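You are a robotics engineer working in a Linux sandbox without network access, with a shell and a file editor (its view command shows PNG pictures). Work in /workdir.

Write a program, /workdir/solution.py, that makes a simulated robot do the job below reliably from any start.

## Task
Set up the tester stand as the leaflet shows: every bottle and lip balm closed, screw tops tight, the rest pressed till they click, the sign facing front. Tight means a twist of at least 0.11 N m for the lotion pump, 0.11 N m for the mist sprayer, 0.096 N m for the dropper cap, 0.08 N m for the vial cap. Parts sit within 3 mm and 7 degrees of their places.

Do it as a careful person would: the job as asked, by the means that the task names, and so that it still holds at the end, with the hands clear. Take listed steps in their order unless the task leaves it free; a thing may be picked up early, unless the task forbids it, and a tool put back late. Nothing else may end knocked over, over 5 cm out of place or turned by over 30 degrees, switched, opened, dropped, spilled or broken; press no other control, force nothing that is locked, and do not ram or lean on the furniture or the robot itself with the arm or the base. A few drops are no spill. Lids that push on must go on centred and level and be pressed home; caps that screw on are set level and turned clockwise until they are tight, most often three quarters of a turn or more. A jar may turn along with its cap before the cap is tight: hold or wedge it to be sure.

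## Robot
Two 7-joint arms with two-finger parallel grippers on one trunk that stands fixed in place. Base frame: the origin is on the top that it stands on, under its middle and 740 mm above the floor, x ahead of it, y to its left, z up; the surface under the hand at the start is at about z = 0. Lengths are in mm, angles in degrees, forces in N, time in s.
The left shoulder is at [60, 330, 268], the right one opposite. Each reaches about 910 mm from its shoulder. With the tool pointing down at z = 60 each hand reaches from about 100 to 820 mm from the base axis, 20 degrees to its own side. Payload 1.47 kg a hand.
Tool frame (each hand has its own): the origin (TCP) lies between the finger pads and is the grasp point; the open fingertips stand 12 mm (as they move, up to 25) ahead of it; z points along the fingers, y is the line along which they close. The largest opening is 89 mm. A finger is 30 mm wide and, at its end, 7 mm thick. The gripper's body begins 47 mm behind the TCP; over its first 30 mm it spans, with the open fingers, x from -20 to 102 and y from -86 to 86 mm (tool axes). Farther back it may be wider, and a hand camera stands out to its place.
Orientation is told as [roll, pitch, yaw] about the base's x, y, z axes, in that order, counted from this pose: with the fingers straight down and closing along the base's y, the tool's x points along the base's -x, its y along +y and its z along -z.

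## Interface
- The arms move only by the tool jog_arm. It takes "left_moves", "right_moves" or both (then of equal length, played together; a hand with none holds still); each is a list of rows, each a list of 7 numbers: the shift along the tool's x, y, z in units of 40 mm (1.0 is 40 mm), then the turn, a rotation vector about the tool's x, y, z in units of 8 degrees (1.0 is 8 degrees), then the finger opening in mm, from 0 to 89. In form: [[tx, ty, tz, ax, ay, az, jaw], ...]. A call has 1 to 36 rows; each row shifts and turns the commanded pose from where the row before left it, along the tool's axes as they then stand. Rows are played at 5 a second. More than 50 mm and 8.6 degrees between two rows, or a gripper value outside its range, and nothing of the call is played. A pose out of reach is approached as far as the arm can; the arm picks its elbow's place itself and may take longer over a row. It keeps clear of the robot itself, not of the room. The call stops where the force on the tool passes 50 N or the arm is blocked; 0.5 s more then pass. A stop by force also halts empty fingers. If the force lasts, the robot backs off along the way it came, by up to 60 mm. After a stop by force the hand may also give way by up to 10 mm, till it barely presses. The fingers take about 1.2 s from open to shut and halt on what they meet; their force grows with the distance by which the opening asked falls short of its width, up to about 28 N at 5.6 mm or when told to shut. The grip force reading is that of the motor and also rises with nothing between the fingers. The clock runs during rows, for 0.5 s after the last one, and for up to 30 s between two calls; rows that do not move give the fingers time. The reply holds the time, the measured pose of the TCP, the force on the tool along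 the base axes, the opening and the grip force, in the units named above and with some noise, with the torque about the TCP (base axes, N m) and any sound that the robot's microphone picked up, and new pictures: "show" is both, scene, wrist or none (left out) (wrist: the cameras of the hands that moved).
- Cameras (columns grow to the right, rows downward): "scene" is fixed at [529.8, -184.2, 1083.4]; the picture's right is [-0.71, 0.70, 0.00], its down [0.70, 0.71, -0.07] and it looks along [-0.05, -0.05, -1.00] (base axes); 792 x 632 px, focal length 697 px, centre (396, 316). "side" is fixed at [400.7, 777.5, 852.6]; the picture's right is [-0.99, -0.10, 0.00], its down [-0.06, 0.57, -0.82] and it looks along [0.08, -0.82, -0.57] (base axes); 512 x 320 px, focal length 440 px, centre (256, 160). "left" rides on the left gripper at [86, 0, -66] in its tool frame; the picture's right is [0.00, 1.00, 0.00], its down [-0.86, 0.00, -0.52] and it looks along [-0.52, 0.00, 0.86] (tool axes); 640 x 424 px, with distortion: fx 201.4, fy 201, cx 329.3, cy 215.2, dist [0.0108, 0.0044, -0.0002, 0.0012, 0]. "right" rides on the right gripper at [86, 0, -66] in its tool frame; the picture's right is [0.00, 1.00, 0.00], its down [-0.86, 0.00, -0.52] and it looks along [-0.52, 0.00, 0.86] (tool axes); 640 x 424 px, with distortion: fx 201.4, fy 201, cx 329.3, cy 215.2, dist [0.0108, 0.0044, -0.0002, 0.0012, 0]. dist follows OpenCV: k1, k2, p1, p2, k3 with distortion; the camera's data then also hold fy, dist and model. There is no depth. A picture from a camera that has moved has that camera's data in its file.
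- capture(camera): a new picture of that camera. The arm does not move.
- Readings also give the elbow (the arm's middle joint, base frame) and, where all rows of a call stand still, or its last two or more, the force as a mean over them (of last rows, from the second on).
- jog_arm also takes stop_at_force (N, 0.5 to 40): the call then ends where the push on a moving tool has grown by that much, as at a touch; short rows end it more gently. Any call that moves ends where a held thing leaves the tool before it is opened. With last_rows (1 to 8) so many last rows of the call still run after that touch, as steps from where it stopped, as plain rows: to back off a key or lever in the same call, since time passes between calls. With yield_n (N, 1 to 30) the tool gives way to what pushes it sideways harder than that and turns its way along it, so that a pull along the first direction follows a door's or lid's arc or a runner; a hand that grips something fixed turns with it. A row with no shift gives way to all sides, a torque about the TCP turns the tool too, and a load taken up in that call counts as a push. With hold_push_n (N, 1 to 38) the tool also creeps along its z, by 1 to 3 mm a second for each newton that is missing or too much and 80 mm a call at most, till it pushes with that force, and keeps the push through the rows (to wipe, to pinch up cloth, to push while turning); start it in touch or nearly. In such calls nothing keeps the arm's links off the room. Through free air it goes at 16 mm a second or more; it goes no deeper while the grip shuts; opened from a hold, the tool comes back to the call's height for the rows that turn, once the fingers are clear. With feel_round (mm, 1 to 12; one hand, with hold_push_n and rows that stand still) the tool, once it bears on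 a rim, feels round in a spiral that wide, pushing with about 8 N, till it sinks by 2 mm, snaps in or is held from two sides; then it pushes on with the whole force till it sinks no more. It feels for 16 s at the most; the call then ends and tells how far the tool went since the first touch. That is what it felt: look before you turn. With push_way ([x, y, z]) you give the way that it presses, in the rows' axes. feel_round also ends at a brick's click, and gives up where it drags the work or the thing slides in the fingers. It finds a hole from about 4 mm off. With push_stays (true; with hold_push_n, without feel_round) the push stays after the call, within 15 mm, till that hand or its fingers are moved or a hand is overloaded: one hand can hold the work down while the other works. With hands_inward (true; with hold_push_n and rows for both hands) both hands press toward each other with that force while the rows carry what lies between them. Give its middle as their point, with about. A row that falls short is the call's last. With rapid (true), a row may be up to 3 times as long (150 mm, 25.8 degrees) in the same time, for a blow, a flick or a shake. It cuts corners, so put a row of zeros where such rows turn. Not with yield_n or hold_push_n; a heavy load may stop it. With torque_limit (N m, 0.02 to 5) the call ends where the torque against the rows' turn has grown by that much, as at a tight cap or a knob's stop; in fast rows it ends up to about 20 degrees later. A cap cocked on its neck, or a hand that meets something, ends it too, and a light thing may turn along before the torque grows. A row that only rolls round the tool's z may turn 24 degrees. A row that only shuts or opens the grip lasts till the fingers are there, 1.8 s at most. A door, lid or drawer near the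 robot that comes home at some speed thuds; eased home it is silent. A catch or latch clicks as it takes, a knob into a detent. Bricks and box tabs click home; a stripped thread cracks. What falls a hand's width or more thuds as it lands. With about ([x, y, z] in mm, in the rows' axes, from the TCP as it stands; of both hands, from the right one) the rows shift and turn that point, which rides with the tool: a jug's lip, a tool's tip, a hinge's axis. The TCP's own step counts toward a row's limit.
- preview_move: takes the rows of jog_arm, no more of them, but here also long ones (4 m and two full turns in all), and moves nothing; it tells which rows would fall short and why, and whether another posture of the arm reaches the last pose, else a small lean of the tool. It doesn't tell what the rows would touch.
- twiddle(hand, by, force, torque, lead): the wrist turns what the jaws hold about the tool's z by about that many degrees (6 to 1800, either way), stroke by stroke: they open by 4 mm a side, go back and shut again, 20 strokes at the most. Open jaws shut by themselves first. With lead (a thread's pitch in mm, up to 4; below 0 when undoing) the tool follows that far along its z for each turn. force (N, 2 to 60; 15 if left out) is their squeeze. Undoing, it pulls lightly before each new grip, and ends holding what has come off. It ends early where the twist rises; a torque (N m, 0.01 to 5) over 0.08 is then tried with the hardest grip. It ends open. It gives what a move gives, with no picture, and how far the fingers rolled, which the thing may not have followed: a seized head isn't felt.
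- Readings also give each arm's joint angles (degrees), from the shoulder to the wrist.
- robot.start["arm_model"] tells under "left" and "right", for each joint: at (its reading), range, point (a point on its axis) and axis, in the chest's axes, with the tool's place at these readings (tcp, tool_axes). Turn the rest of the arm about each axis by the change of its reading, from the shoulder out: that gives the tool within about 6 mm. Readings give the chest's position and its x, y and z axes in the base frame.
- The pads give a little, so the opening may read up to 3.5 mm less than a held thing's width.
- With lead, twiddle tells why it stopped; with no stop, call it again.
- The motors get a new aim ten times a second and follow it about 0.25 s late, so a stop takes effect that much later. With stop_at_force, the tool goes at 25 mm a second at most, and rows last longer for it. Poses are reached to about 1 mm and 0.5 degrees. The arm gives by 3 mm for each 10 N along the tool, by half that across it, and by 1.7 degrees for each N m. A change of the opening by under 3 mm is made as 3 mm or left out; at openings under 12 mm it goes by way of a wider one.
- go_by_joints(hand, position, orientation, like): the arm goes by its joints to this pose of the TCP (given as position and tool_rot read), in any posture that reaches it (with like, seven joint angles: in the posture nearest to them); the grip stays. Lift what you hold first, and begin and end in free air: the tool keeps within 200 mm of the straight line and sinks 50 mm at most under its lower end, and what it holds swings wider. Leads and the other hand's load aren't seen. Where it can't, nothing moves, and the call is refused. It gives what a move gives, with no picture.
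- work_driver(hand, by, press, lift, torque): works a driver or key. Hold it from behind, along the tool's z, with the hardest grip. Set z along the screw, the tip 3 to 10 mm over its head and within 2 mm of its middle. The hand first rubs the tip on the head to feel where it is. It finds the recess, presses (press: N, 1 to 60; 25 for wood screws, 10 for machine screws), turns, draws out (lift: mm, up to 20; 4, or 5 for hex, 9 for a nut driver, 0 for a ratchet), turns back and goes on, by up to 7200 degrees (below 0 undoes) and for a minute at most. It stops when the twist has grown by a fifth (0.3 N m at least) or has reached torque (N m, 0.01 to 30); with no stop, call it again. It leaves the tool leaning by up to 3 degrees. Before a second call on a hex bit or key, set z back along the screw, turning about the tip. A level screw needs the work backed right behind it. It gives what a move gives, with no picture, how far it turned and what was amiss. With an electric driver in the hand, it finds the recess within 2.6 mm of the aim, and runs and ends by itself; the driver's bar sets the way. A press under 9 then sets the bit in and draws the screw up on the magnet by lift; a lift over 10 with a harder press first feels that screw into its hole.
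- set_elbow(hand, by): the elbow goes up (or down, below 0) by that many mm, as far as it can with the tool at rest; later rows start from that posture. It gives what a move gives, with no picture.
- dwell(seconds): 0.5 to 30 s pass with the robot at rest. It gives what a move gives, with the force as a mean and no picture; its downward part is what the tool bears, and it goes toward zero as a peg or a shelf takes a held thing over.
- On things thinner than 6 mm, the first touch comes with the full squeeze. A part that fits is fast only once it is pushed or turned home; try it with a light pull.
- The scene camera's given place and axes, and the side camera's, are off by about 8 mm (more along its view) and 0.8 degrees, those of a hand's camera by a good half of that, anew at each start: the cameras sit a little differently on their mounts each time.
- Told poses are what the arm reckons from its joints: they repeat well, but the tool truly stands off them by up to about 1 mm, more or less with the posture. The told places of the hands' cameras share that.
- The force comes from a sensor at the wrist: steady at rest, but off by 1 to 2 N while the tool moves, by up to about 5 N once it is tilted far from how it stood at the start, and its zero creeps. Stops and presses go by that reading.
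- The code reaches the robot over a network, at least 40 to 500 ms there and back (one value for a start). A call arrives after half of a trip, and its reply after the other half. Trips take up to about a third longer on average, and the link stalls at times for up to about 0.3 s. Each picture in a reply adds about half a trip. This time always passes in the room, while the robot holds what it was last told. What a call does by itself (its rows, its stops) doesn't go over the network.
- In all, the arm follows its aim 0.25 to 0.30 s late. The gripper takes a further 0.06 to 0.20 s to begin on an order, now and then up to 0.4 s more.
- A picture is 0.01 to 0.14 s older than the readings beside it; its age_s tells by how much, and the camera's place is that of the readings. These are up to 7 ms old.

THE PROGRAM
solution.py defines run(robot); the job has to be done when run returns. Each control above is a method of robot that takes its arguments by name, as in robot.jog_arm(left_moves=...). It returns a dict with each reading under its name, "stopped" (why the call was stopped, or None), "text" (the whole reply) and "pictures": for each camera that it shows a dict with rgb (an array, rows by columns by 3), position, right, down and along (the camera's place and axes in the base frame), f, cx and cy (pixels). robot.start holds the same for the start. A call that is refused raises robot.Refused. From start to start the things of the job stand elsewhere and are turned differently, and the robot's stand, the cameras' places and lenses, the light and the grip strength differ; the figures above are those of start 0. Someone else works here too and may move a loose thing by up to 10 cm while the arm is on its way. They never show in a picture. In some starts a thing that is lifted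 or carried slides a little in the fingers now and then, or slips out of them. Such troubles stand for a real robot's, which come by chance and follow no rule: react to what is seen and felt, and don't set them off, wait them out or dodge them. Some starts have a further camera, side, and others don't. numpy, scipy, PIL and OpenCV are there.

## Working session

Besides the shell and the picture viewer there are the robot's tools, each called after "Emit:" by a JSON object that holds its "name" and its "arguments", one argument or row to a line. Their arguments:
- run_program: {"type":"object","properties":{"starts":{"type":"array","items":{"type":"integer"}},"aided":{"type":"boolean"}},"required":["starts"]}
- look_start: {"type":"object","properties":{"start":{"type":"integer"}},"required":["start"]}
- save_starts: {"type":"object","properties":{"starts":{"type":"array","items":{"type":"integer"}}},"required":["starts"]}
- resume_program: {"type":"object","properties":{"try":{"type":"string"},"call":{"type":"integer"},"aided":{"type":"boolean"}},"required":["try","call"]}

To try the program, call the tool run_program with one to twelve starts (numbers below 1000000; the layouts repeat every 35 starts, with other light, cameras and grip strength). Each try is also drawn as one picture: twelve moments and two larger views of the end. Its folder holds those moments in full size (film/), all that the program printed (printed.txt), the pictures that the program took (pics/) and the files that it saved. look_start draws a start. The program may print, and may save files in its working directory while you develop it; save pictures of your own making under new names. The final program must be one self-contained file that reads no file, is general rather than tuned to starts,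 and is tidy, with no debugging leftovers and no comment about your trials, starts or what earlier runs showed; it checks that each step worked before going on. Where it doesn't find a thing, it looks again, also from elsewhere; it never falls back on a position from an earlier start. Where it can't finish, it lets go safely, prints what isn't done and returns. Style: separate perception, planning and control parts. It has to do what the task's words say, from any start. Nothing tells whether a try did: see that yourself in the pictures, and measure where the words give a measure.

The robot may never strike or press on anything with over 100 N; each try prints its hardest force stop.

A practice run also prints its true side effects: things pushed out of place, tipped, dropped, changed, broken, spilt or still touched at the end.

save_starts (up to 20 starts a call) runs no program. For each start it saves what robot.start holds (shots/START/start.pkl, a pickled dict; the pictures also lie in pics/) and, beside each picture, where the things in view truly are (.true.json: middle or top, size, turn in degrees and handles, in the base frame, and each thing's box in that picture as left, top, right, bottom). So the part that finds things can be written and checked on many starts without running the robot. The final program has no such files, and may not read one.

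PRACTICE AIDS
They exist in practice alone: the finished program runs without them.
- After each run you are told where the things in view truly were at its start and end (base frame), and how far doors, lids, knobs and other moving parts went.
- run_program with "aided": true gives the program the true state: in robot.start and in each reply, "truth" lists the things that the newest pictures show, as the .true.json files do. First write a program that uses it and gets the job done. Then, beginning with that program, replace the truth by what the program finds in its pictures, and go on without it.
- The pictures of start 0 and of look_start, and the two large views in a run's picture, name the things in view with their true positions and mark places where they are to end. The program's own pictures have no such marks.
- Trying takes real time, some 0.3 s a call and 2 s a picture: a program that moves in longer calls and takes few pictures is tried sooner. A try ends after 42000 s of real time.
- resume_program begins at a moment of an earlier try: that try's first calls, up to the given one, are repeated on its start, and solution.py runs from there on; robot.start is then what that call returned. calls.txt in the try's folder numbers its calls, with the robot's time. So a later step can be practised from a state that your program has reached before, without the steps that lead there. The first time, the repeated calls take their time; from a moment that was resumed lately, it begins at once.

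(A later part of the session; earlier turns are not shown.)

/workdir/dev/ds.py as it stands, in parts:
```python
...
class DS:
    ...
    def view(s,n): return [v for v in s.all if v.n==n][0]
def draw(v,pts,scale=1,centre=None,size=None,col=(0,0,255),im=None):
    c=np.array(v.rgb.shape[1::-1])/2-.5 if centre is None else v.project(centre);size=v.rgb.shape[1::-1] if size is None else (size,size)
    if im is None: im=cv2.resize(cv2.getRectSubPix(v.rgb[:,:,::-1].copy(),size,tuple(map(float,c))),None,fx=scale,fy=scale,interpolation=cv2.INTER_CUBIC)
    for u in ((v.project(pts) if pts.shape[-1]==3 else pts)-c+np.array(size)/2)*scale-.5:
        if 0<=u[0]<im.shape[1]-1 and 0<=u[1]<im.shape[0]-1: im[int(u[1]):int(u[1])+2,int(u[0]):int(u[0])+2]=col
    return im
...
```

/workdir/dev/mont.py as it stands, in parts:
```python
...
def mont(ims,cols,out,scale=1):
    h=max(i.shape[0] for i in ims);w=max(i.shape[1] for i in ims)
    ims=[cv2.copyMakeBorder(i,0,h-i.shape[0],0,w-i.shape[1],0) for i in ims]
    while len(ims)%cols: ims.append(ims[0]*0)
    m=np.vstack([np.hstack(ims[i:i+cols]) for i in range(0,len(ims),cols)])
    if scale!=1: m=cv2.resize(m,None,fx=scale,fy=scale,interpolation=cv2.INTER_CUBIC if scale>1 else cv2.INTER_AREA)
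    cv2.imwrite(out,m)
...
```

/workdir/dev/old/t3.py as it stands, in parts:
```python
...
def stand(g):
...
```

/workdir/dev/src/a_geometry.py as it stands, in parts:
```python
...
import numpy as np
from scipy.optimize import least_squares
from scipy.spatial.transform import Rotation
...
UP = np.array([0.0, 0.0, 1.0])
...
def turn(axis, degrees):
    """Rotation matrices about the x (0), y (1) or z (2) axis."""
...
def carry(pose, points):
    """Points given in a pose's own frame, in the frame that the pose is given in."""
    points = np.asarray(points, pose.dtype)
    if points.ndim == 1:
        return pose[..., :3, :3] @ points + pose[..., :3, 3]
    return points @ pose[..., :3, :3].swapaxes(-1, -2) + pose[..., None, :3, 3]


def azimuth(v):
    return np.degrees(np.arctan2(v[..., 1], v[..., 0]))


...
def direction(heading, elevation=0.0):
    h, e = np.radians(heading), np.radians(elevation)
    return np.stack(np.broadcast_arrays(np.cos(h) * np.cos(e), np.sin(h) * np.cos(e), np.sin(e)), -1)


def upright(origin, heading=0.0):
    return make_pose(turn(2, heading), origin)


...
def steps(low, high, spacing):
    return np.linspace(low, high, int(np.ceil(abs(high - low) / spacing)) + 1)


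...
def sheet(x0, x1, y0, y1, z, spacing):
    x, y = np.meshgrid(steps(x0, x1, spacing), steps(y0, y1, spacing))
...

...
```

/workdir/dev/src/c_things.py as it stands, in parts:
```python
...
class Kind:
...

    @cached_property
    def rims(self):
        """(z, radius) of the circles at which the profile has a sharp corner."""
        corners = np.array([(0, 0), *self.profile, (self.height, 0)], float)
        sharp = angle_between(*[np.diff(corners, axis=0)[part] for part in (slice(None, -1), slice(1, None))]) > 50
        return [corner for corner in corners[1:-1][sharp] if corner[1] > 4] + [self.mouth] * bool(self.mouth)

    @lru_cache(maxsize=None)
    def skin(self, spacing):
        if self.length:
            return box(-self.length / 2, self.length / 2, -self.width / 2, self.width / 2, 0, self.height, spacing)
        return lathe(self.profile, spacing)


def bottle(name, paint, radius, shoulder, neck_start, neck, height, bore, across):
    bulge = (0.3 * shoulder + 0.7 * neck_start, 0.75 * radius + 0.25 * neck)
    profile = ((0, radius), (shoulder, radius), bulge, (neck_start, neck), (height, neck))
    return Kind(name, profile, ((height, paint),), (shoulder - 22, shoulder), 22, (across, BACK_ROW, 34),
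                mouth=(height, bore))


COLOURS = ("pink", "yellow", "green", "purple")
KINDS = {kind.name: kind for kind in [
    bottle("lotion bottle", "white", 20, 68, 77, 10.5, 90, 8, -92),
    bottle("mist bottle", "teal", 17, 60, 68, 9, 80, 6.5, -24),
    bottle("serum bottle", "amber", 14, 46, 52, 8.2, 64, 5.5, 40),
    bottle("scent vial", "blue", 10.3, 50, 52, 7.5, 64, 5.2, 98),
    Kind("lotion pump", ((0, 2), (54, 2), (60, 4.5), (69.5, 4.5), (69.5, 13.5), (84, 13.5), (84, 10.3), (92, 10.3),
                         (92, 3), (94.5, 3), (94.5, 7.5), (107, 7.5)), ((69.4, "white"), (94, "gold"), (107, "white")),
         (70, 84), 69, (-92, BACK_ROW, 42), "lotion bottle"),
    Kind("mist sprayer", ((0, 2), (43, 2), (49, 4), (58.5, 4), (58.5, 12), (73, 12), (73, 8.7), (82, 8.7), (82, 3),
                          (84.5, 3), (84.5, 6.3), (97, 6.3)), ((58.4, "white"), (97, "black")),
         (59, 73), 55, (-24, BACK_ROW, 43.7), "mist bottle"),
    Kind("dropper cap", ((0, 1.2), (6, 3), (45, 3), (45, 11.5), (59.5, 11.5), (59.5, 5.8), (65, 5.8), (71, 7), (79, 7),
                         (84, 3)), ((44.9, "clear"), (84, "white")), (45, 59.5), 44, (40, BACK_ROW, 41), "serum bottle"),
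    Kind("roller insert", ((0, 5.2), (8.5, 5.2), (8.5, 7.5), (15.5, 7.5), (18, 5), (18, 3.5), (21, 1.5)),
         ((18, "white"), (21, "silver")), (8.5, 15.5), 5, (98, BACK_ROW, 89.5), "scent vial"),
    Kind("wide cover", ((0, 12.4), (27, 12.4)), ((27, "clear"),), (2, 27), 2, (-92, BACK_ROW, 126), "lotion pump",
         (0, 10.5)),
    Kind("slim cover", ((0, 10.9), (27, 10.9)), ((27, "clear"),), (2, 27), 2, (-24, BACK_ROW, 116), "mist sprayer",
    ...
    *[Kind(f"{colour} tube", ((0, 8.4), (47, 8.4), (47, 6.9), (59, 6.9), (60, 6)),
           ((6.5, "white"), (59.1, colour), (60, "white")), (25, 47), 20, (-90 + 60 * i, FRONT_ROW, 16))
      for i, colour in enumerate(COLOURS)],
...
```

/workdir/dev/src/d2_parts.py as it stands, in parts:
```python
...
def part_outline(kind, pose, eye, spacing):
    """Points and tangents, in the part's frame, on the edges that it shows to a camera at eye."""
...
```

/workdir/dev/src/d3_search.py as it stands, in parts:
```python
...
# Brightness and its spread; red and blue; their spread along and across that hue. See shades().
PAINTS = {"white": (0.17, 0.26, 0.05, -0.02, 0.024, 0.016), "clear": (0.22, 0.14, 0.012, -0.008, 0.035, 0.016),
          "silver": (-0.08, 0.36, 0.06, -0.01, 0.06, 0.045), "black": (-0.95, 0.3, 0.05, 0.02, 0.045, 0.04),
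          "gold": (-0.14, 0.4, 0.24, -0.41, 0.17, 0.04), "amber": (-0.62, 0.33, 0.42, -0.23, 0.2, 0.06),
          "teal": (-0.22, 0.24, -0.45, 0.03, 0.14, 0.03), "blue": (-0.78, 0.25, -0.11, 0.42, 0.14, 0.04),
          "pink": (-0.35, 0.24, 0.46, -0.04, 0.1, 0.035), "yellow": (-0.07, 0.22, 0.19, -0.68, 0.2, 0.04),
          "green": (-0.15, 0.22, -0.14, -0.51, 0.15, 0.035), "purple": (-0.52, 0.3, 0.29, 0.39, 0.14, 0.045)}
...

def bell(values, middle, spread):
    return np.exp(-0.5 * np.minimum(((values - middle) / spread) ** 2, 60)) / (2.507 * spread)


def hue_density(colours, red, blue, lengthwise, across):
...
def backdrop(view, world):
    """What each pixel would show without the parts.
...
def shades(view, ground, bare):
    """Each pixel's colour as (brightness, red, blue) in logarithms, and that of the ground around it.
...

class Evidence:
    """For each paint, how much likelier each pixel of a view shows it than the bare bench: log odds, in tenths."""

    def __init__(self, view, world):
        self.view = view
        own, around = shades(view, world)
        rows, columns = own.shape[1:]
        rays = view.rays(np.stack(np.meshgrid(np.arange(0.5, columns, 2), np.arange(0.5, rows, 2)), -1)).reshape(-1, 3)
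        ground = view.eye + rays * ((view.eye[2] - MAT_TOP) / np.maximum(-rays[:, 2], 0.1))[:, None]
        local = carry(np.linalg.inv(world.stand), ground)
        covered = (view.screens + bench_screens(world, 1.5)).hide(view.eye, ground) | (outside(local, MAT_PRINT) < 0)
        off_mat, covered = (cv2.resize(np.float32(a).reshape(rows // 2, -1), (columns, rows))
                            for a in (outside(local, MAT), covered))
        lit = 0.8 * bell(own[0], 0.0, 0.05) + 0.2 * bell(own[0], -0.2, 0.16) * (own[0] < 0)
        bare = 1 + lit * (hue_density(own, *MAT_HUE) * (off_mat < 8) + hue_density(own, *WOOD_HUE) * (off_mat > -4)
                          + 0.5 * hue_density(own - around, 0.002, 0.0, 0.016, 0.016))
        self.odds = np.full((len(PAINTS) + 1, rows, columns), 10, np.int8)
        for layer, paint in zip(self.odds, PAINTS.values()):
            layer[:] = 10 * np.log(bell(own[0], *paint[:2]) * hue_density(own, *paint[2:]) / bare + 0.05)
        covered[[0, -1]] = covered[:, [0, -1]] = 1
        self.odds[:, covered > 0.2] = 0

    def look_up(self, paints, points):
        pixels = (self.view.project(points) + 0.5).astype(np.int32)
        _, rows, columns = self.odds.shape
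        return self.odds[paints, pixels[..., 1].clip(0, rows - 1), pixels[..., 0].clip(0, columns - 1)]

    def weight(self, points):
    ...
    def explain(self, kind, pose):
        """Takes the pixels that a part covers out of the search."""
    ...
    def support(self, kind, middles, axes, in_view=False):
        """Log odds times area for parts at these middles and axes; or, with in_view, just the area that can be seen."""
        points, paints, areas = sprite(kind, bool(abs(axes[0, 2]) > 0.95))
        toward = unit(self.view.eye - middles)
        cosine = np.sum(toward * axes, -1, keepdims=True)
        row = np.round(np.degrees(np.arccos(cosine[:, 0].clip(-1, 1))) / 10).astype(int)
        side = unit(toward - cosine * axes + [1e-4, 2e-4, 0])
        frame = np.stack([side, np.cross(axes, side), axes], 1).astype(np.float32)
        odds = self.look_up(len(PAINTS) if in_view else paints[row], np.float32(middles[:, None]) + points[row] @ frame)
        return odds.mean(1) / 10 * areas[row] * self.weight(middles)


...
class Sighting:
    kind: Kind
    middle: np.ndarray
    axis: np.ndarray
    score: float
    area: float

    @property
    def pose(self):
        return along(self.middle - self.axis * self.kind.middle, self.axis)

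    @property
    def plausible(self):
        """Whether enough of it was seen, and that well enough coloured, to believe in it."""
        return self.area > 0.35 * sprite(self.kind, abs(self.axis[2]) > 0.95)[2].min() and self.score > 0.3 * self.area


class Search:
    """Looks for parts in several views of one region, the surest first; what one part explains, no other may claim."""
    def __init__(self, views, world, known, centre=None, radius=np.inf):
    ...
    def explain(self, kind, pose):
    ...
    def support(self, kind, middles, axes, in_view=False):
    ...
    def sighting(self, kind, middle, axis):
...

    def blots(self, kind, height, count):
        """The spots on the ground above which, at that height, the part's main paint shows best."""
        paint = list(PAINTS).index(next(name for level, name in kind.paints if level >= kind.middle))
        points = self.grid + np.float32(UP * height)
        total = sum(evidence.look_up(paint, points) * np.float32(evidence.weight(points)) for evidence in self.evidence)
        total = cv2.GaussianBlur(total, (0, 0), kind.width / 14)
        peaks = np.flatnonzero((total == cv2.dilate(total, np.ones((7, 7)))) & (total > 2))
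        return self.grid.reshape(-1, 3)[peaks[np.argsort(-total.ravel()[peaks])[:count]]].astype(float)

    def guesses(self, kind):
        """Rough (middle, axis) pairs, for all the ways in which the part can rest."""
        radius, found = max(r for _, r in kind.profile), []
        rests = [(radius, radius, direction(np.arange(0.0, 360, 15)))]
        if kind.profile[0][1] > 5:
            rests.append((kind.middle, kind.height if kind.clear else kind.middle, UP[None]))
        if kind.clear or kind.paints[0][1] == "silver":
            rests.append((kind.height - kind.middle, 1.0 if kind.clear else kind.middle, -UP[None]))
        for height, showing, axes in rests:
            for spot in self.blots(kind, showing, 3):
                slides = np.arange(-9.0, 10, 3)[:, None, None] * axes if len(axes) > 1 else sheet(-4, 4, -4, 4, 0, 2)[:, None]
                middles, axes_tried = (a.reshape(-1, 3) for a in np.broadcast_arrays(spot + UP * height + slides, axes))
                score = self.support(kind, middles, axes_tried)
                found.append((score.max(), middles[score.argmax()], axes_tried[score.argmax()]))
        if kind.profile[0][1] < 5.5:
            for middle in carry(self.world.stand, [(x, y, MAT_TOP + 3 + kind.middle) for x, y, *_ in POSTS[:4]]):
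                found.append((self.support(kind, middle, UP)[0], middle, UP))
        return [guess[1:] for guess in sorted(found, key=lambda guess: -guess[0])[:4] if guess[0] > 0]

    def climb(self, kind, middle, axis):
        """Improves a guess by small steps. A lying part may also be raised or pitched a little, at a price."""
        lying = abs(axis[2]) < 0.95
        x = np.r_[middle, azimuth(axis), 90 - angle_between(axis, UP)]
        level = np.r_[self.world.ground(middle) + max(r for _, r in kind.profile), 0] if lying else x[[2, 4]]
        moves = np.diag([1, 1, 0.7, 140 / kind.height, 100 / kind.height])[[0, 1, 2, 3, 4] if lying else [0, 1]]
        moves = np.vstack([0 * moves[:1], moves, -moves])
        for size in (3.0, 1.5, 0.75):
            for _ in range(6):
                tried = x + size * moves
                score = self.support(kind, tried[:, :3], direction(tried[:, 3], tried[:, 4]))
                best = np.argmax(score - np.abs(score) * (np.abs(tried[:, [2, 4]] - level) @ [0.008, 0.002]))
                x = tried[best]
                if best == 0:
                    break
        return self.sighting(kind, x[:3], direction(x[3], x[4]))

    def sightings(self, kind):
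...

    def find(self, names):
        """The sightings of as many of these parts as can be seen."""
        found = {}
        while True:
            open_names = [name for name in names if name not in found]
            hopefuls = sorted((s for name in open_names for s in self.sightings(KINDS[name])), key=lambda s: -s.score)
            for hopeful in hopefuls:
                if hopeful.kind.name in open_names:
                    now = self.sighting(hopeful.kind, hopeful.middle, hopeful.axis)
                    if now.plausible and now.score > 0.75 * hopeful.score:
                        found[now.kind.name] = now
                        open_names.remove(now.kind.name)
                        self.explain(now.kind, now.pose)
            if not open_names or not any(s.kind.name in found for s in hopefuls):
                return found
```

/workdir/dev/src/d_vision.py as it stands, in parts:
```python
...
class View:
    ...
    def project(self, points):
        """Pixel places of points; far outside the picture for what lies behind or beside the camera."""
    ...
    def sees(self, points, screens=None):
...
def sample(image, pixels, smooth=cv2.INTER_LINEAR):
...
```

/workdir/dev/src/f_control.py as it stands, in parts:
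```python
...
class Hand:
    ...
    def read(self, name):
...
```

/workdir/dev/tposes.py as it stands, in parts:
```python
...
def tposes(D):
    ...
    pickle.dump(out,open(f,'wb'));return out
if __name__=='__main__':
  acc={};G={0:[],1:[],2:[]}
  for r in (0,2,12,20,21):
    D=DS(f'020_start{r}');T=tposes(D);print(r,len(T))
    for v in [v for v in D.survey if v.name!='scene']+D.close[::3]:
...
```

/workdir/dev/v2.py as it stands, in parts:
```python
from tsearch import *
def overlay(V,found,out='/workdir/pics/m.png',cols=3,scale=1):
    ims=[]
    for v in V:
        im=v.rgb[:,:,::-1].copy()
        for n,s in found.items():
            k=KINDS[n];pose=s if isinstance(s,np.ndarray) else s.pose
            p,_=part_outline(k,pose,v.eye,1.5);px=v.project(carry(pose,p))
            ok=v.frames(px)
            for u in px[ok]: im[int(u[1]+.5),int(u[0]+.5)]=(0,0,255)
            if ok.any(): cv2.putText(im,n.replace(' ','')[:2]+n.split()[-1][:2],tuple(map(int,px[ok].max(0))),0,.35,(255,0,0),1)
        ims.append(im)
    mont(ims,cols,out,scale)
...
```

```bash
cd /workdir/dev; python - <<'E'
s=open('src/d3_search.py').read()
a=s.index('PAINTS = {');b=s.index('def bell')
s=s[:a]+'''PAINTS = {"white": (0.2, 0.26, 0.05, -0.02, 0.024, 0.016), "clear": (0.19, 0.15, 0.008, 0.002, 0.02, 0.015),
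          "silver": (-0.05, 0.34, 0.05, -0.005, 0.05, 0.035), "black": (-0.95, 0.3, 0.045, 0.01, 0.04, 0.035),
          "gold": (-0.2, 0.36, 0.24, -0.41, 0.14, 0.04), "amber": (-0.76, 0.28, 0.44, -0.26, 0.17, 0.07),
          "teal": (-0.33, 0.26, -0.48, 0.03, 0.13, 0.03), "blue": (-0.88, 0.28, -0.11, 0.45, 0.14, 0.045),
          "pink": (-0.38, 0.24, 0.48, -0.05, 0.09, 0.035), "yellow": (-0.12, 0.22, 0.19, -0.72, 0.18, 0.04),
          "green": (-0.16, 0.22, -0.15, -0.54, 0.13, 0.04), "purple": (-0.54, 0.3, 0.29, 0.39, 0.12, 0.045)}
GREYS = ("white", "clear", "silver")
# The same for the mat, the bench and the robot's mat.
GROUNDS = np.float32([(0.0, 0.05, 0.002, 0.0, 0.012, 0.012), (0.0, 0.05, 0.24, -0.31, 0.04, 0.02),
                      (-0.39, 0.05, 0.01, 0.03, 0.018, 0.018)])


'''+s[b:]
a=s.index('    def __init__(self, view, world):\n        self.view = view');b=s.index('    def look_up')
s=s[:a]+'''    def __init__(self, view, world):
        self.view = view
        off_grounds, post, covered = backdrop(view, world)
        ground = off_grounds.argmin(0)
        own, tint = shades(view, ground, ~covered & ~post)
        hues, bare = own - np.concatenate([0 * tint[:1], tint]), 1.0
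        for off, (level, spread, *hue) in zip(off_grounds, GROUNDS.tolist()):
            shaded = bell(own[0], level - 0.15, 0.2) * (own[0] < level)
            bare += (off < 6) * (0.8 * bell(own[0], level, spread) + 0.25 * shaded) * hue_density(hues, *hue)
        self.odds = np.full((len(PAINTS) + 1, *ground.shape), 10, np.int8)
        unblurred = own + 0.7 * (own - GROUNDS[:, [0, 2, 3]][ground].transpose(2, 0, 1))
        for layer, (name, paint) in zip(self.odds, PAINTS.items()):
            pure, at_edge = (bell(c[0], *paint[:2]) * hue_density(c, *paint[2:]) for c in (own, unblurred))
            layer[:] = 10 * np.log((0.8 * pure + 0.5 * at_edge) / bare + 0.06)
            layer[post] = 0 if name in GREYS else np.maximum(layer[post], 0)
        covered[[0, -1]] = covered[:, [0, -1]] = True
        self.odds[:, covered] = 0

'''+s[b:]
s=s.replace('''        rests = [(radius, radius, direction(np.arange(0.0, 360, 15)))]
''','''        rests = [(radius, radius, direction(np.arange(0.0, 360, 15)))]
''')
s=s.replace("for spot in self.blots(kind, showing, 3):","for spot in self.blots(kind, showing, 5):")
s=s.replace('''        hopefuls = sorted((s for name in open_names for s in self.sightings(KINDS[name])), key=lambda s: -s.score)''','''        hopefuls = sorted((s for name in open_names for s in self.sightings(KINDS[name])), key=lambda s: -s.worth)''')
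s=s.replace('''    @property
    def plausible(self):''','''    @property
    def worth(self):
        """The score, lessened for a squat part on its side, where it is seldom found."""
        return self.score * (0.75 if self.kind.height < self.kind.width and abs(self.axis[2]) < 0.95 else 1)

    @property
    def plausible(self):''')
open('src/d3_search.py','w').write(s)
E
python tsearch.py 0 2 12 20 21
```

```text
0 1.1s 2.5s wide cover 0.9/2514 e144.5 t84/0 | slim cover 4.3/867 e279.9 t0/90 | vial cap 2.7/2333 e214.4
2 1.1s 2.1s serum bottle 0.7/2288 e4.4 t82/90 | wide cover 2.5/1200 e264.0 t180/0 | vial cap 2.2/1528 e6.0
12 1.1s 2.0s roller insert 3.7/970 e2.9 t90/131 | vial cap 2.8/2032 e1.5 t77/90 | purple tube 1.7/973 e3.6
20 1.0s 1.9s lotion bottle 3.3/8667 e3.0 | serum bottle MISSING | roller insert 3.8/1192 e5.5 t90/71 | wide cover 3.5/663 e267.5 | vial cap 3.0/2609 e265.4 | yellow tube 1.3/2551 e3.4 | purple tube 0.6/1495 e1.0 | purple cap 1.0/1645
21 1.0s 2.1s dropper cap 3.6/1556 e4.2 | wide cover 0.9/1200 e68.9 t180/0 | slim cover 3.8/1300 e238.7 t0/90 | vial cap 2.7/1823 e148.4 t100/109 | green tube 0.9/1225 e2.3 | purple tube 1.5/974 e9.2 t83/90 | yellow cap 0.9/1298 | green cap 0.9/1411
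```

```bash
cd /workdir/dev; cat > v4.py <<'E'
from v2 import *
from tposes import tposes
def crops(V,pt,k,pose,n=3,size=90):
    o=[]
    for v in sorted([v for v in V if v.sees(pt[None])[0]],key=lambda v:np.linalg.norm(v.eye-pt))[:n]:
        im=draw(v,carry(pose,part_outline(k,pose,v.eye,3)[0]),2,pt,size);o.append(im)
    return o+[np.zeros((size*2,size*2,3),np.uint8)]*(n-len(o))
if __name__=='__main__':
  o=[]
  for r in sys.argv[1:]:
    D=DS(r if '_' in r else f'020_start{r}');V=[v for v in D.survey if v.name!='scene'];T=tposes(D)
    S=Search(V,D.world,[('sign',D.world.stand@upright([0,119.5,8]))]);ts={n:S.sighting(KINDS[n],carry(p,UP*KINDS[n].middle),p[:3,2]) for n,p in T.items()}
    found=S.find([n for n in KINDS if n!='sign'])
    for n,p in T.items():
        k=KINDS[n];c=carry(p,UP*k.height/2)
        if n not in found or np.linalg.norm(carry(found[n].pose,UP*k.height/2)-c)>8:
            print(r,n,'true',carry(D.inv,c),round(ts[n].score),round(ts[n].area),*(['found',carry(D.inv,found[n].middle),round(found[n].score),round(found[n].area)] if n in found else []))
            o+=crops(V,c,k,p)+(crops(V,found[n].middle,k,found[n].pose) if n in found else crops([],c,k,p))
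  mont(o,6,'/workdir/pics/m.png',.9)
E
python v4.py 0 2 20 21
```

```text
0 wide cover true [183.7 -70.7  21.6] 3366 1128 found [328.2 -77.   21.1] 2300 2514
0 slim cover true [380.3 129.7  10.7] 4282 2439 found [183.  -70.   22.5] 3694 867
0 vial cap true [324.  -73.7  18.5] 4678 2309 found [381.6 130.9  10.9] 6398 2333
2 wide cover true [ 205.1 -123.5   21.7] 351 997 found [100.3 119.7  20.5] 2994 1200
20 serum bottle true [-413.1   74.1   12.5] -273 1800
20 wide cover true [283.6 163.3  11.8] 5546 3182 found [29.8 82.  20.4] 2314 663
20 vial cap true [339.1 -98.9  18.6] 3441 1833 found [282.2 160.3  15.6] 7759 2609
21 purple tube true [-307.5  170.5    9.5] 762 990 found [-308.1  173.2    7.3] 1504 974
21 wide cover true [170.3 119.2  21.9] 4667 1620 found [101.5 120.2  20.5] 1126 1200
21 slim cover true [404.9  67.3  11.4] 3693 1942 found [171.5 121.1  22.5] 4876 1300
21 vial cap true [373.2 -81.3  14.2] 1834 1928 found [400.6  65.3  13. ] 4942 1823
```

View /workdir/pics/m.png

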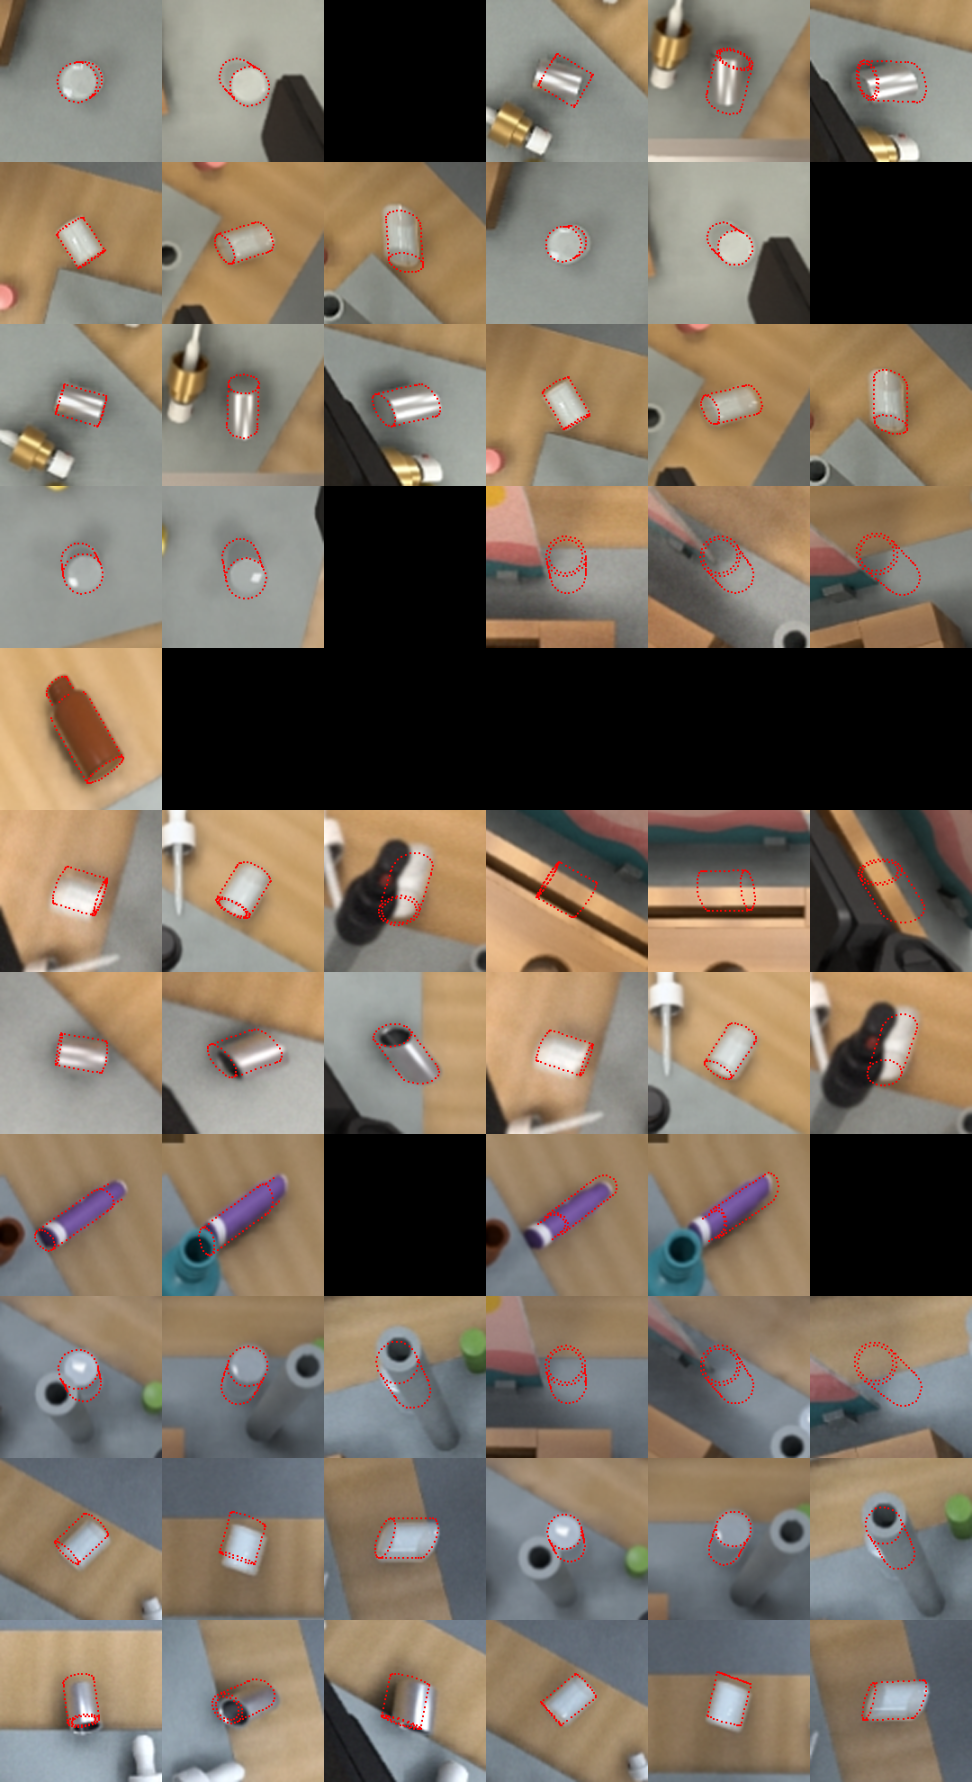

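```bash
cd /workdir/dev; python - <<'E'
s=open('src/c_things.py').read()
s=s.replace('''((6.5, "white"), (59.1, colour), (60, "white"))''','''((0.5, colour), (7, "white"), (59.1, colour), (60, "white"))''')
open('src/c_things.py','w').write(s)
s=open('src/d3_search.py').read()
s=s.replace('''GREYS = ("white", "clear", "silver")
''','''GREYS = ("white", "clear", "silver")
SEE_THROUGH = {"clear": 0.12, "silver": 0.1, "amber": 0.6}           # the share of the ground's hue that a paint takes on
''')
s=s.replace('"amber": (-0.76, 0.28, 0.44, -0.26, 0.17, 0.07)','"amber": (-0.8, 0.28, 0.42, -0.22, 0.17, 0.08)')
s=s.replace('"clear": (0.19, 0.15, 0.008, 0.002, 0.02, 0.015)','"clear": (0.18, 0.14, 0.005, -0.003, 0.022, 0.015)')
s=s.replace('''        unblurred = own + 0.7 * (own - GROUNDS[:, [0, 2, 3]][ground].transpose(2, 0, 1))
''','''        plain = GROUNDS[:, [0, 2, 3]][ground].transpose(2, 0, 1)
''')
s=s.replace('''            pure, at_edge = (bell(c[0], *paint[:2]) * hue_density(c, *paint[2:]) for c in (own, unblurred))
''','''            pure, at_edge = (bell(c[0], *paint[:2]) * hue_density(c - SEE_THROUGH.get(name, 0) * plain, *paint[2:])
                             for c in (own, own + 0.7 * (own - plain)))
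''')
a=s.index('@lru_cache(maxsize=None)\ndef sprite');b=s.index('class Evidence')
s=s[:a]+'''@lru_cache(maxsize=None)
def sprite(kind, standing, count=90):
    """What a part shows from directions 0, 10 ... 180 degrees off its axis, the eye being on the side of its x.

    Returns, for each direction, points counted from its middle, their paints and the area that they stand for. The last
    HALO points lie just outside the outline. Of a clear cover that stands on end only the closed end catches the light.
    """
    skin = kind.skin(0.6)
    if kind.clear and standing:
        skin = skin[skin[:, 2] > kind.height - 1]
    levels, names = zip(*kind.paints)
    paint = np.array([list(PAINTS).index(name) for name in names])[np.searchsorted(levels, skin[:, 2] - 1e-6)]
    if names == ("silver",):
        paint[(skin[:, 2] == kind.mouth[0]) & (np.hypot(*skin[:, :2].T) < kind.mouth[1])] = list(PAINTS).index("black")
    points, paints, areas = [], [], []
    for slant in range(0, 181, 10):
        local = (skin - UP * kind.middle) @ turn(1, slant)
        order = np.argsort(-local[:, 2])
        cells, first = np.unique(np.round(local[order, :2]).astype(int) + 100, axis=0, return_index=True)
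        shown = order[first[((np.arange(count) + 0.5) * len(first) / count).astype(int)]]
        blank = np.ones((200, 200), np.uint8)
        blank[tuple(cells.T)] = 0
        halo = np.argwhere(np.abs(cv2.distanceTransform(blank, cv2.DIST_L2, 5) - 3.2) < 0.5) - 100.0
        halo = halo[np.argsort(azimuth(halo))[np.arange(HALO) * len(halo) // HALO]]
        beside = order[first][np.linalg.norm(halo[:, None] + 100 - cells, axis=2).argmin(1)]
        points.append(np.vstack([local[shown], np.c_[halo, local[beside, 2]]]) @ turn(1, slant).T)
        paints.append(paint[np.r_[shown, beside]])
        areas.append(len(first))
    return np.float32(points), np.array(paints), np.float32(areas)


'''+s[b:]
s=s.replace('''GREYS = (''','''HALO = 36
GREYS = (''')
s=s.replace('''        return odds.mean(1) / 10 * areas[row] * self.weight(middles)''','''        spill = 0 if in_view else np.maximum(odds[:, -HALO:], 0).mean(1)
        return (odds[:, :-HALO].mean(1) - spill) / 10 * areas[row] * self.weight(middles)''')
a=s.index('    def find(self, names)')
s=s[:a]+'''    def find(self, names):
        """The sightings of as many of these parts as can be seen."""
        found = {}
        while len(found) < len(names):
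            hopefuls = [s for name in names if name not in found for s in self.sightings(KINDS[name]) if s.plausible]
            sure = []
            for hopeful in share_out(hopefuls):
                now = self.sighting(hopeful.kind, hopeful.middle, hopeful.axis)
                if now.plausible and now.score > 0.75 * hopeful.score:
                    sure.append(now)
                    self.explain(now.kind, now.pose)
            if not sure:
                break
            found.update({s.kind.name: s for s in sure})
        return found


def share_out(sightings):
    """At most one sighting for each part and each spot, chosen so that they score most together; the best first."""
    spots, names, table = [], sorted({s.kind.name for s in sightings}), {}
    for s in sorted(sightings, key=lambda s: -s.worth):
        spot = next((i for i, first in enumerate(spots) if first.overlaps(s)), len(spots))
        spots += [s] * (spot == len(spots))
        table.setdefault((names.index(s.kind.name), spot), s)
    worth = np.zeros((len(names), len(spots)))
    for place, s in table.items():
        worth[place] = s.worth
    chosen = [table[place] for place in zip(*linear_sum_assignment(worth, maximize=True)) if place in table]
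    return sorted(chosen, key=lambda s: -s.worth)
'''
s=s.replace('''    @property
    def worth(self):''','''    def overlaps(self, other):
        """Whether the two would have to fill the same space."""
        cores = [carry(s.pose, [UP * z for z in steps(min(6, s.kind.middle), s.kind.height - 6, 4)]) for s in (self, other)]
        radii = [np.interp(steps(min(6, s.kind.middle), s.kind.height - 6, 4), *np.transpose(s.kind.profile))
                 for s in (self, other)]
        return (np.linalg.norm(cores[0][:, None] - cores[1], axis=2) < 0.7 * (radii[0][:, None] + radii[1])).any()

    @property
    def worth(self):''')
s=s.replace("sorted(found, key=lambda guess: -guess[0])[:4]","sorted(found, key=lambda guess: -guess[0])[:6]")
open('src/d3_search.py','w').write(s)
s=open('src/a_geometry.py').read()
s=s.replace("from scipy.optimize import least_squares","from scipy.optimize import linear_sum_assignment")
open('src/a_geometry.py','w').write(s)
E
grep -n least_squares src/*.py *.py | head; python tsearch.py 0 2 12 20 21
```

```text
xv.py:4:from scipy.optimize import least_squares
0 1.4s 6.6s serum bottle 1.3/2612 e3.4 | slim cover 2.8/2410 e3.2
2 1.2s 2.1s serum bottle 0.6/2475 e8.4 t78/90 | dropper cap 2.0/3731 e38.2 | wide cover 2.1/1277 e261.6 t180/0 | vial cap 1.8/1541 e4.8 | yellow tube 1.0/1873 e2.2
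12 1.2s 2.1s roller insert 3.6/934 e2.1 t83/131 | purple tube 1.4/1102 e5.5 t84/90
20 1.2s 2.4s lotion pump MISSING | dropper cap 2.8/3400 e6.1 | roller insert 3.4/1178 e6.8 t94/71 | wide cover 2.3/3370 e108.7 t84/90 | slim cover 2.8/2737 e102.5 | vial cap 2.5/1784 e3.8 | purple tube 0.6/1465 e1.7 | purple cap 1.2/1663 t90
21 1.1s 2.1s lotion bottle 4.3/8519 e3.0 | dropper cap 1.0/2724 e203.6 | roller insert 2.3/973 e3.2 | slim cover 1.1/989 e307.1 t180/90 | vial cap 1.2/1895 e5.8 t100/109 | green tube 0.8/1235 e1.3 | yellow cap 0.9/1297 t90 | green cap 0.7/1396 | purple cap 1.0/1567
```

```bash
cd /workdir/dev; python v4.py 2 20 21
```

```text
2 serum bottle true [-406.6   72.    13.6] 1200 2409 found [-404.8   69.9   21.7] 1603 2475
2 wide cover true [ 205.1 -123.5   21.7] 205 1013 found [100.6 117.2  20.5] 2741 1277
2 dropper cap true [319.9 -86.5  19.2] 8544 3367 found [297.1 -69.7  24.7] 7349 3731
20 lotion pump true [395.2 197.8  14.2] 2172 3742
20 wide cover true [283.6 163.3  11.8] 4455 3175 found [201.8  93.7  21.5] 7584 3370
20 slim cover true [205.2  91.   18.8] 5655 3386 found [280.7 160.7  20.3] 7746 2737
21 slim cover true [404.9  67.3  11.4] 2187 1939 found [101.2 118.4  20.5] 1099 989
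21 dropper cap true [ 311.7 -124.4   19.9] 2757 1538 found [397.9  64.5  11.5] 2739 2724
```

View /workdir/pics/m.png

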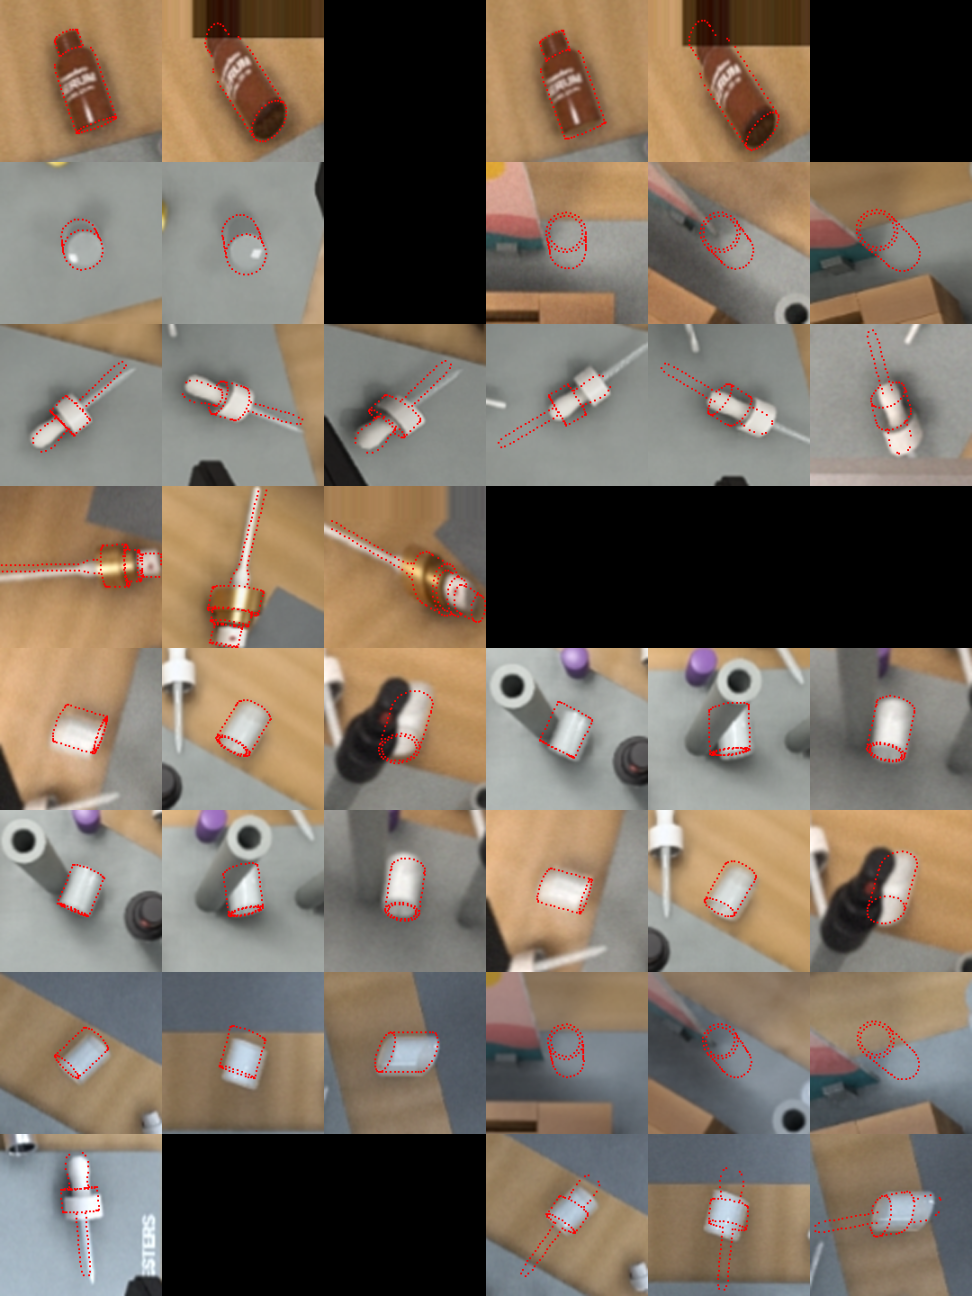

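```bash
cd /workdir/dev; python - <<'E'
s=open('src/d3_search.py').read()
a=s.index('@lru_cache(maxsize=None)\ndef sprite');b=s.index('class Evidence')
s=s[:a]+'''@lru_cache(maxsize=None)
def sprite(kind, standing):
    """What a part shows from directions 0, 10 ... 180 degrees off its axis, the eye being on the side of its x.

    Returns, for each direction, points counted from its middle, their layers of evidence and the area shown. The points
    are INSIDE ones on its face, then AROUND ones on its outline and as many just beyond it. Of a clear cover that stands
    on end only the closed end catches the light.
    """
    skin = kind.skin(0.6)
    if kind.clear and standing:
        skin = skin[skin[:, 2] > kind.height - 1]
    levels, names = zip(*kind.paints)
    paint = np.array([LAYERS.index(name) for name in names])[np.searchsorted(levels, skin[:, 2] - 1e-6)]
    if names == ("silver",):
        paint[(skin[:, 2] == kind.mouth[0]) & (np.hypot(*skin[:, :2].T) < kind.mouth[1])] = LAYERS.index("black")
    points, layers, areas = [], [], []
    for slant in range(0, 181, 10):
        local = (skin - UP * kind.middle) @ turn(1, slant)
        order = np.argsort(-local[:, 2])
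        shown = order[np.unique(np.round(local[order, :2]) @ [1000, 1], return_index=True)[1]]
        shape = np.zeros((200, 200), np.uint8)
        shape[tuple(np.round(local[shown, 1::-1] + 100).astype(int).T)] = 1
        chosen = [evenly(shown, INSIDE)]
        flat = [local[chosen[0], :2]]
        for size in (1, 7):
            grown = cv2.dilate(shape, cv2.getStructuringElement(cv2.MORPH_ELLIPSE, (size, size)))
            contours, _ = cv2.findContours(grown, cv2.RETR_EXTERNAL, cv2.CHAIN_APPROX_NONE)
            flat.append(evenly(np.vstack(contours)[:, 0], AROUND) - 100.0)
            chosen.append(shown[np.linalg.norm(flat[-1][:, None] - local[shown, :2], axis=2).argmin(1)])
        points.append(np.c_[np.vstack(flat), local[np.concatenate(chosen), 2]] @ turn(1, slant).T)
        layers.append(np.r_[paint[chosen[0]], [LAYERS.index("edge")] * AROUND, paint[chosen[2]]])
        areas.append(len(shown))
    return np.float32(points), np.array(layers), np.float32(areas)


def evenly(items, count):
    return items[((np.arange(count) + 0.5) * len(items) / count).astype(int)]


'''+s[b:]
s=s.replace("HALO = 36\n",'''LAYERS = [*PAINTS, "edge", "in view"]
INSIDE, AROUND = 80, 36
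''')
s=s.replace("np.full((len(PAINTS) + 1, *ground.shape), 10, np.int8)","np.full((len(LAYERS), *ground.shape), 10, np.int8)")
s=s.replace('''        covered[[0, -1]] = covered''','''        slope = np.sqrt(sum(cv2.Sobel(channel, -1, k, 1 - k) ** 2 for channel in own for k in (0, 1)))
        for region in (~covered & (ground == k) for k in range(len(GROUNDS))):
            if region.any():
                grain = np.median(slope[region]) + 0.01
                self.odds[LAYERS.index("edge"), region] = np.clip(22 * np.log(slope[region] / grain / 2.8 + 0.1), -20, 25)
        covered[[0, -1]] = covered''')
s=s.replace("odds = self.look_up(len(PAINTS) if in_view else paints[row], np.float32(middles[:, None]) + points[row] @ frame)","odds = self.look_up(-1 if in_view else layers[row], np.float32(middles[:, None]) + points[row] @ frame)")
s=s.replace("points, paints, areas = sprite(kind, bool","points, layers, areas = sprite(kind, bool")
s=s.replace('''        spill = 0 if in_view else np.maximum(odds[:, -HALO:], 0).mean(1)
        return (odds[:, :-HALO].mean(1) - spill) / 10 * areas[row] * self.weight(middles)''','''        face, outline, beyond_it = np.split(odds, [INSIDE, INSIDE + AROUND], axis=1)
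        shape = 0 if in_view else 0.8 * outline.mean(1) - np.maximum(beyond_it, 0).mean(1)
        return (face.mean(1) + shape) / 10 * areas[row] * self.weight(middles)''')
a=s.index('    def blots');b=s.index('    def climb')
s=s[:a]+'''    def blots(self, paint, height, size):
        """The few spots on the ground above which, at that height, a paint shows best over about that size."""
        points = self.grid + np.float32(UP * height)
        total = sum(e.look_up(LAYERS.index(paint), points) * np.float32(e.weight(points)) for e in self.evidence)
        total = cv2.GaussianBlur(total, (0, 0), size / 14)
        peaks = np.flatnonzero((total == cv2.dilate(total, np.ones((7, 7)))) & (total > 0))
        return self.grid.reshape(-1, 3)[peaks[np.argsort(-total.ravel()[peaks])[:6]]].astype(float)

    def guesses(self, kind):
        """Rough (middle, axis) pairs, for all the ways in which the part can rest."""
        radius, tries = max(r for _, r in kind.profile), []
        headings = direction(np.arange(0.0, 360, 12))
        for (low, _), (high, paint) in zip([(0, ""), *kind.paints], kind.paints):
            size = 2 * np.interp(high - 1, *np.transpose(kind.profile))
            if high - low > 10 and size > 9:
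                slides = (kind.middle - steps(low + size / 3, max(high - size / 3, low + size / 3), 4))[:, None, None]
                tries += [(spot + UP * radius + slides * headings, headings) for spot in self.blots(paint, radius, size)]
        paint = next(name for level, name in kind.paints if level >= kind.middle)
        ends = [(kind.middle, UP)] * (kind.profile[0][1] > 5) + [(kind.height - kind.middle, -UP)] * (paint in GREYS[1:])
        for height, axis in ends:
            showing = height + axis[2] * (kind.height - kind.middle) * kind.clear
            tries += [(spot + sheet(-4, 4, -4, 4, height, 2), axis) for spot in self.blots(paint, showing, kind.width)]
        if kind.profile[0][1] < 5.5:
            tries += [(carry(self.world.stand, (x, y, MAT_TOP + 3 + kind.middle)), UP) for x, y, *_ in POSTS[:4]]
        found = []
        for middles, axes in tries:
            middles, axes = (a.reshape(-1, 3) for a in np.broadcast_arrays(middles, axes))
            score = self.support(kind, middles, axes)
            found.append((score.max(), middles[score.argmax()], axes[score.argmax()]))
        return [guess[1:] for guess in sorted(found, key=lambda guess: -guess[0])[:7] if guess[0] > 0]

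'''+s[b:]
open('src/d3_search.py','w').write(s)
E
python tsearch.py 0 2 12 20 21
```

```text
0 1.5s 4.2s dropper cap 1.8/184 e43.4 t0/90 | wide cover 2.1/3222 e156.1 t90/0 | slim cover 4.2/2443 e2.6 t98/90
2 1.3s 2.3s dropper cap 1.9/227 e223.0 t0/90 | wide cover 3.0/2839 e112.3 t90/0 | vial cap 3.0/1555 e3.1
12 1.2s 2.5s dropper cap 1.9/248 e43.4 t0/90 | roller insert 6.3/1289 e89.8 t90/131
20 1.2s 3.1s dropper cap 1.7/245 e98.7 t0/90 | roller insert 5.2/1170 e3.6 t90/71 | wide cover 3.3/2974 e6.1 t96/90 | slim cover 4.0/3132 e5.7
21 1.3s 3.0s mist bottle 4.2/4773 e3.0 | dropper cap 1.7/129 e249.7 t0/90 | roller insert 3.8/976 e4.1 t76/90 | vial cap 1.9/1950 e3.8 t90/109
```

```bash
cd /workdir/dev; python - <<'E'
s=open('src/d3_search.py').read()
s=s.replace("size = 2 * np.interp(high - 1, *np.transpose(kind.profile))","size = 2 * np.interp(steps(low + 0.2, high, 2), *np.transpose(kind.profile)).max()")
open('src/d3_search.py','w').write(s)
E
python tsearch.py 0 2 12 20 21; python tsearch.py 2
```

```text
0 1.4s 4.6s slim cover 4.2/2443 e2.6 t98/90
2 1.3s 2.8s roller insert 4.8/898 e4.7 t83/90 | wide cover 1.6/1224 e262.9 t180/0 | vial cap 3.0/1555 e3.1
12 1.3s 3.2s roller insert 5.2/955 e1.7 t104/131
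20 1.3s 3.0s lotion pump 3.0/3700 e3.6 t94/90 | dropper cap 3.9/3384 e4.9 | roller insert 5.3/1183 e5.9 t94/71 | wide cover 3.3/2974 e6.1 t96/90 | slim cover 4.0/3132 e5.7
21 1.3s 3.0s mist bottle 4.2/4773 e3.0 | dropper cap 5.4/1541 e4.9 t81/90 | roller insert 3.7/976 e4.0 t76/90 | vial cap 1.9/1950 e3.8 t90/109
2 1.5s 4.7s lotion bottle 6.1/6543 e0.7 | mist bottle 4.0/4057 e1.5 | serum bottle 2.2/2384 e1.7 | scent vial 4.0/1069 e2.2 | lotion pump 4.8/5925 e2.0 | mist sprayer 3.2/5230 e2.1 | dropper cap 5.6/3374 e2.0 | roller insert 4.8/898 e4.7 t83/90 | wide cover 1.6/1224 e262.9 t180/0 | slim cover 1.9/3408 e1.5 | vial cap 3.0/1555 e3.1 | pink tube 3.9/1183 e0.8 | yellow tube 2.9/1869 e1.5 | green tube 2.9/1180 e1.3 | purple tube 2.9/1168 e0.9 | pink cap 4.0/1193 | yellow cap 3.5/891 | green cap 3.2/973 | purple cap 3.8/1350
```

```bash
cd /workdir/dev; cat > v5.py <<'E'
from v4 import *
D=DS('020_start2');V=[v for v in D.survey if v.name!='scene'];T=tposes(D)
S=Search(V,D.world,[('sign',D.world.stand@upright([0,119.5,8]))]);o=[]
for pt in (carry(T['wide cover'],UP*27),D.S(100.6,117.2,8)):
  for e in sorted([e for e in S.evidence if e.view.sees(pt[None])[0]],key=lambda e:np.linalg.norm(e.view.eye-pt))[:2]:
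    v=e.view;c=tuple(map(float,v.project(pt)));off,post,cov=backdrop(v,D.world);own,tint=shades(v,off.argmin(0),~cov&~post)
    cr=lambda a:cv2.resize(cv2.getRectSubPix(a,(70,70),c),None,fx=3,fy=3,interpolation=0)
    g=lambda a:cr(np.dstack([np.clip(a,0,255).astype(np.uint8)]*3))
    o+=[cr(v.rgb[:,:,::-1].copy()),g(own[0]*500+128),g(e.odds[1]*3.+128),g(e.odds[-2]*4.+128)]
    print(sample(own[0],np.array([c])),sample(own[1],np.array([c]))*10)
mont(o,8,'/workdir/pics/m.png')
E
python v5.py
```

```text
[0.1] [-0.]
[0.1] [-0.]
[0.2] [0.1]
[0.2] [0.1]
```

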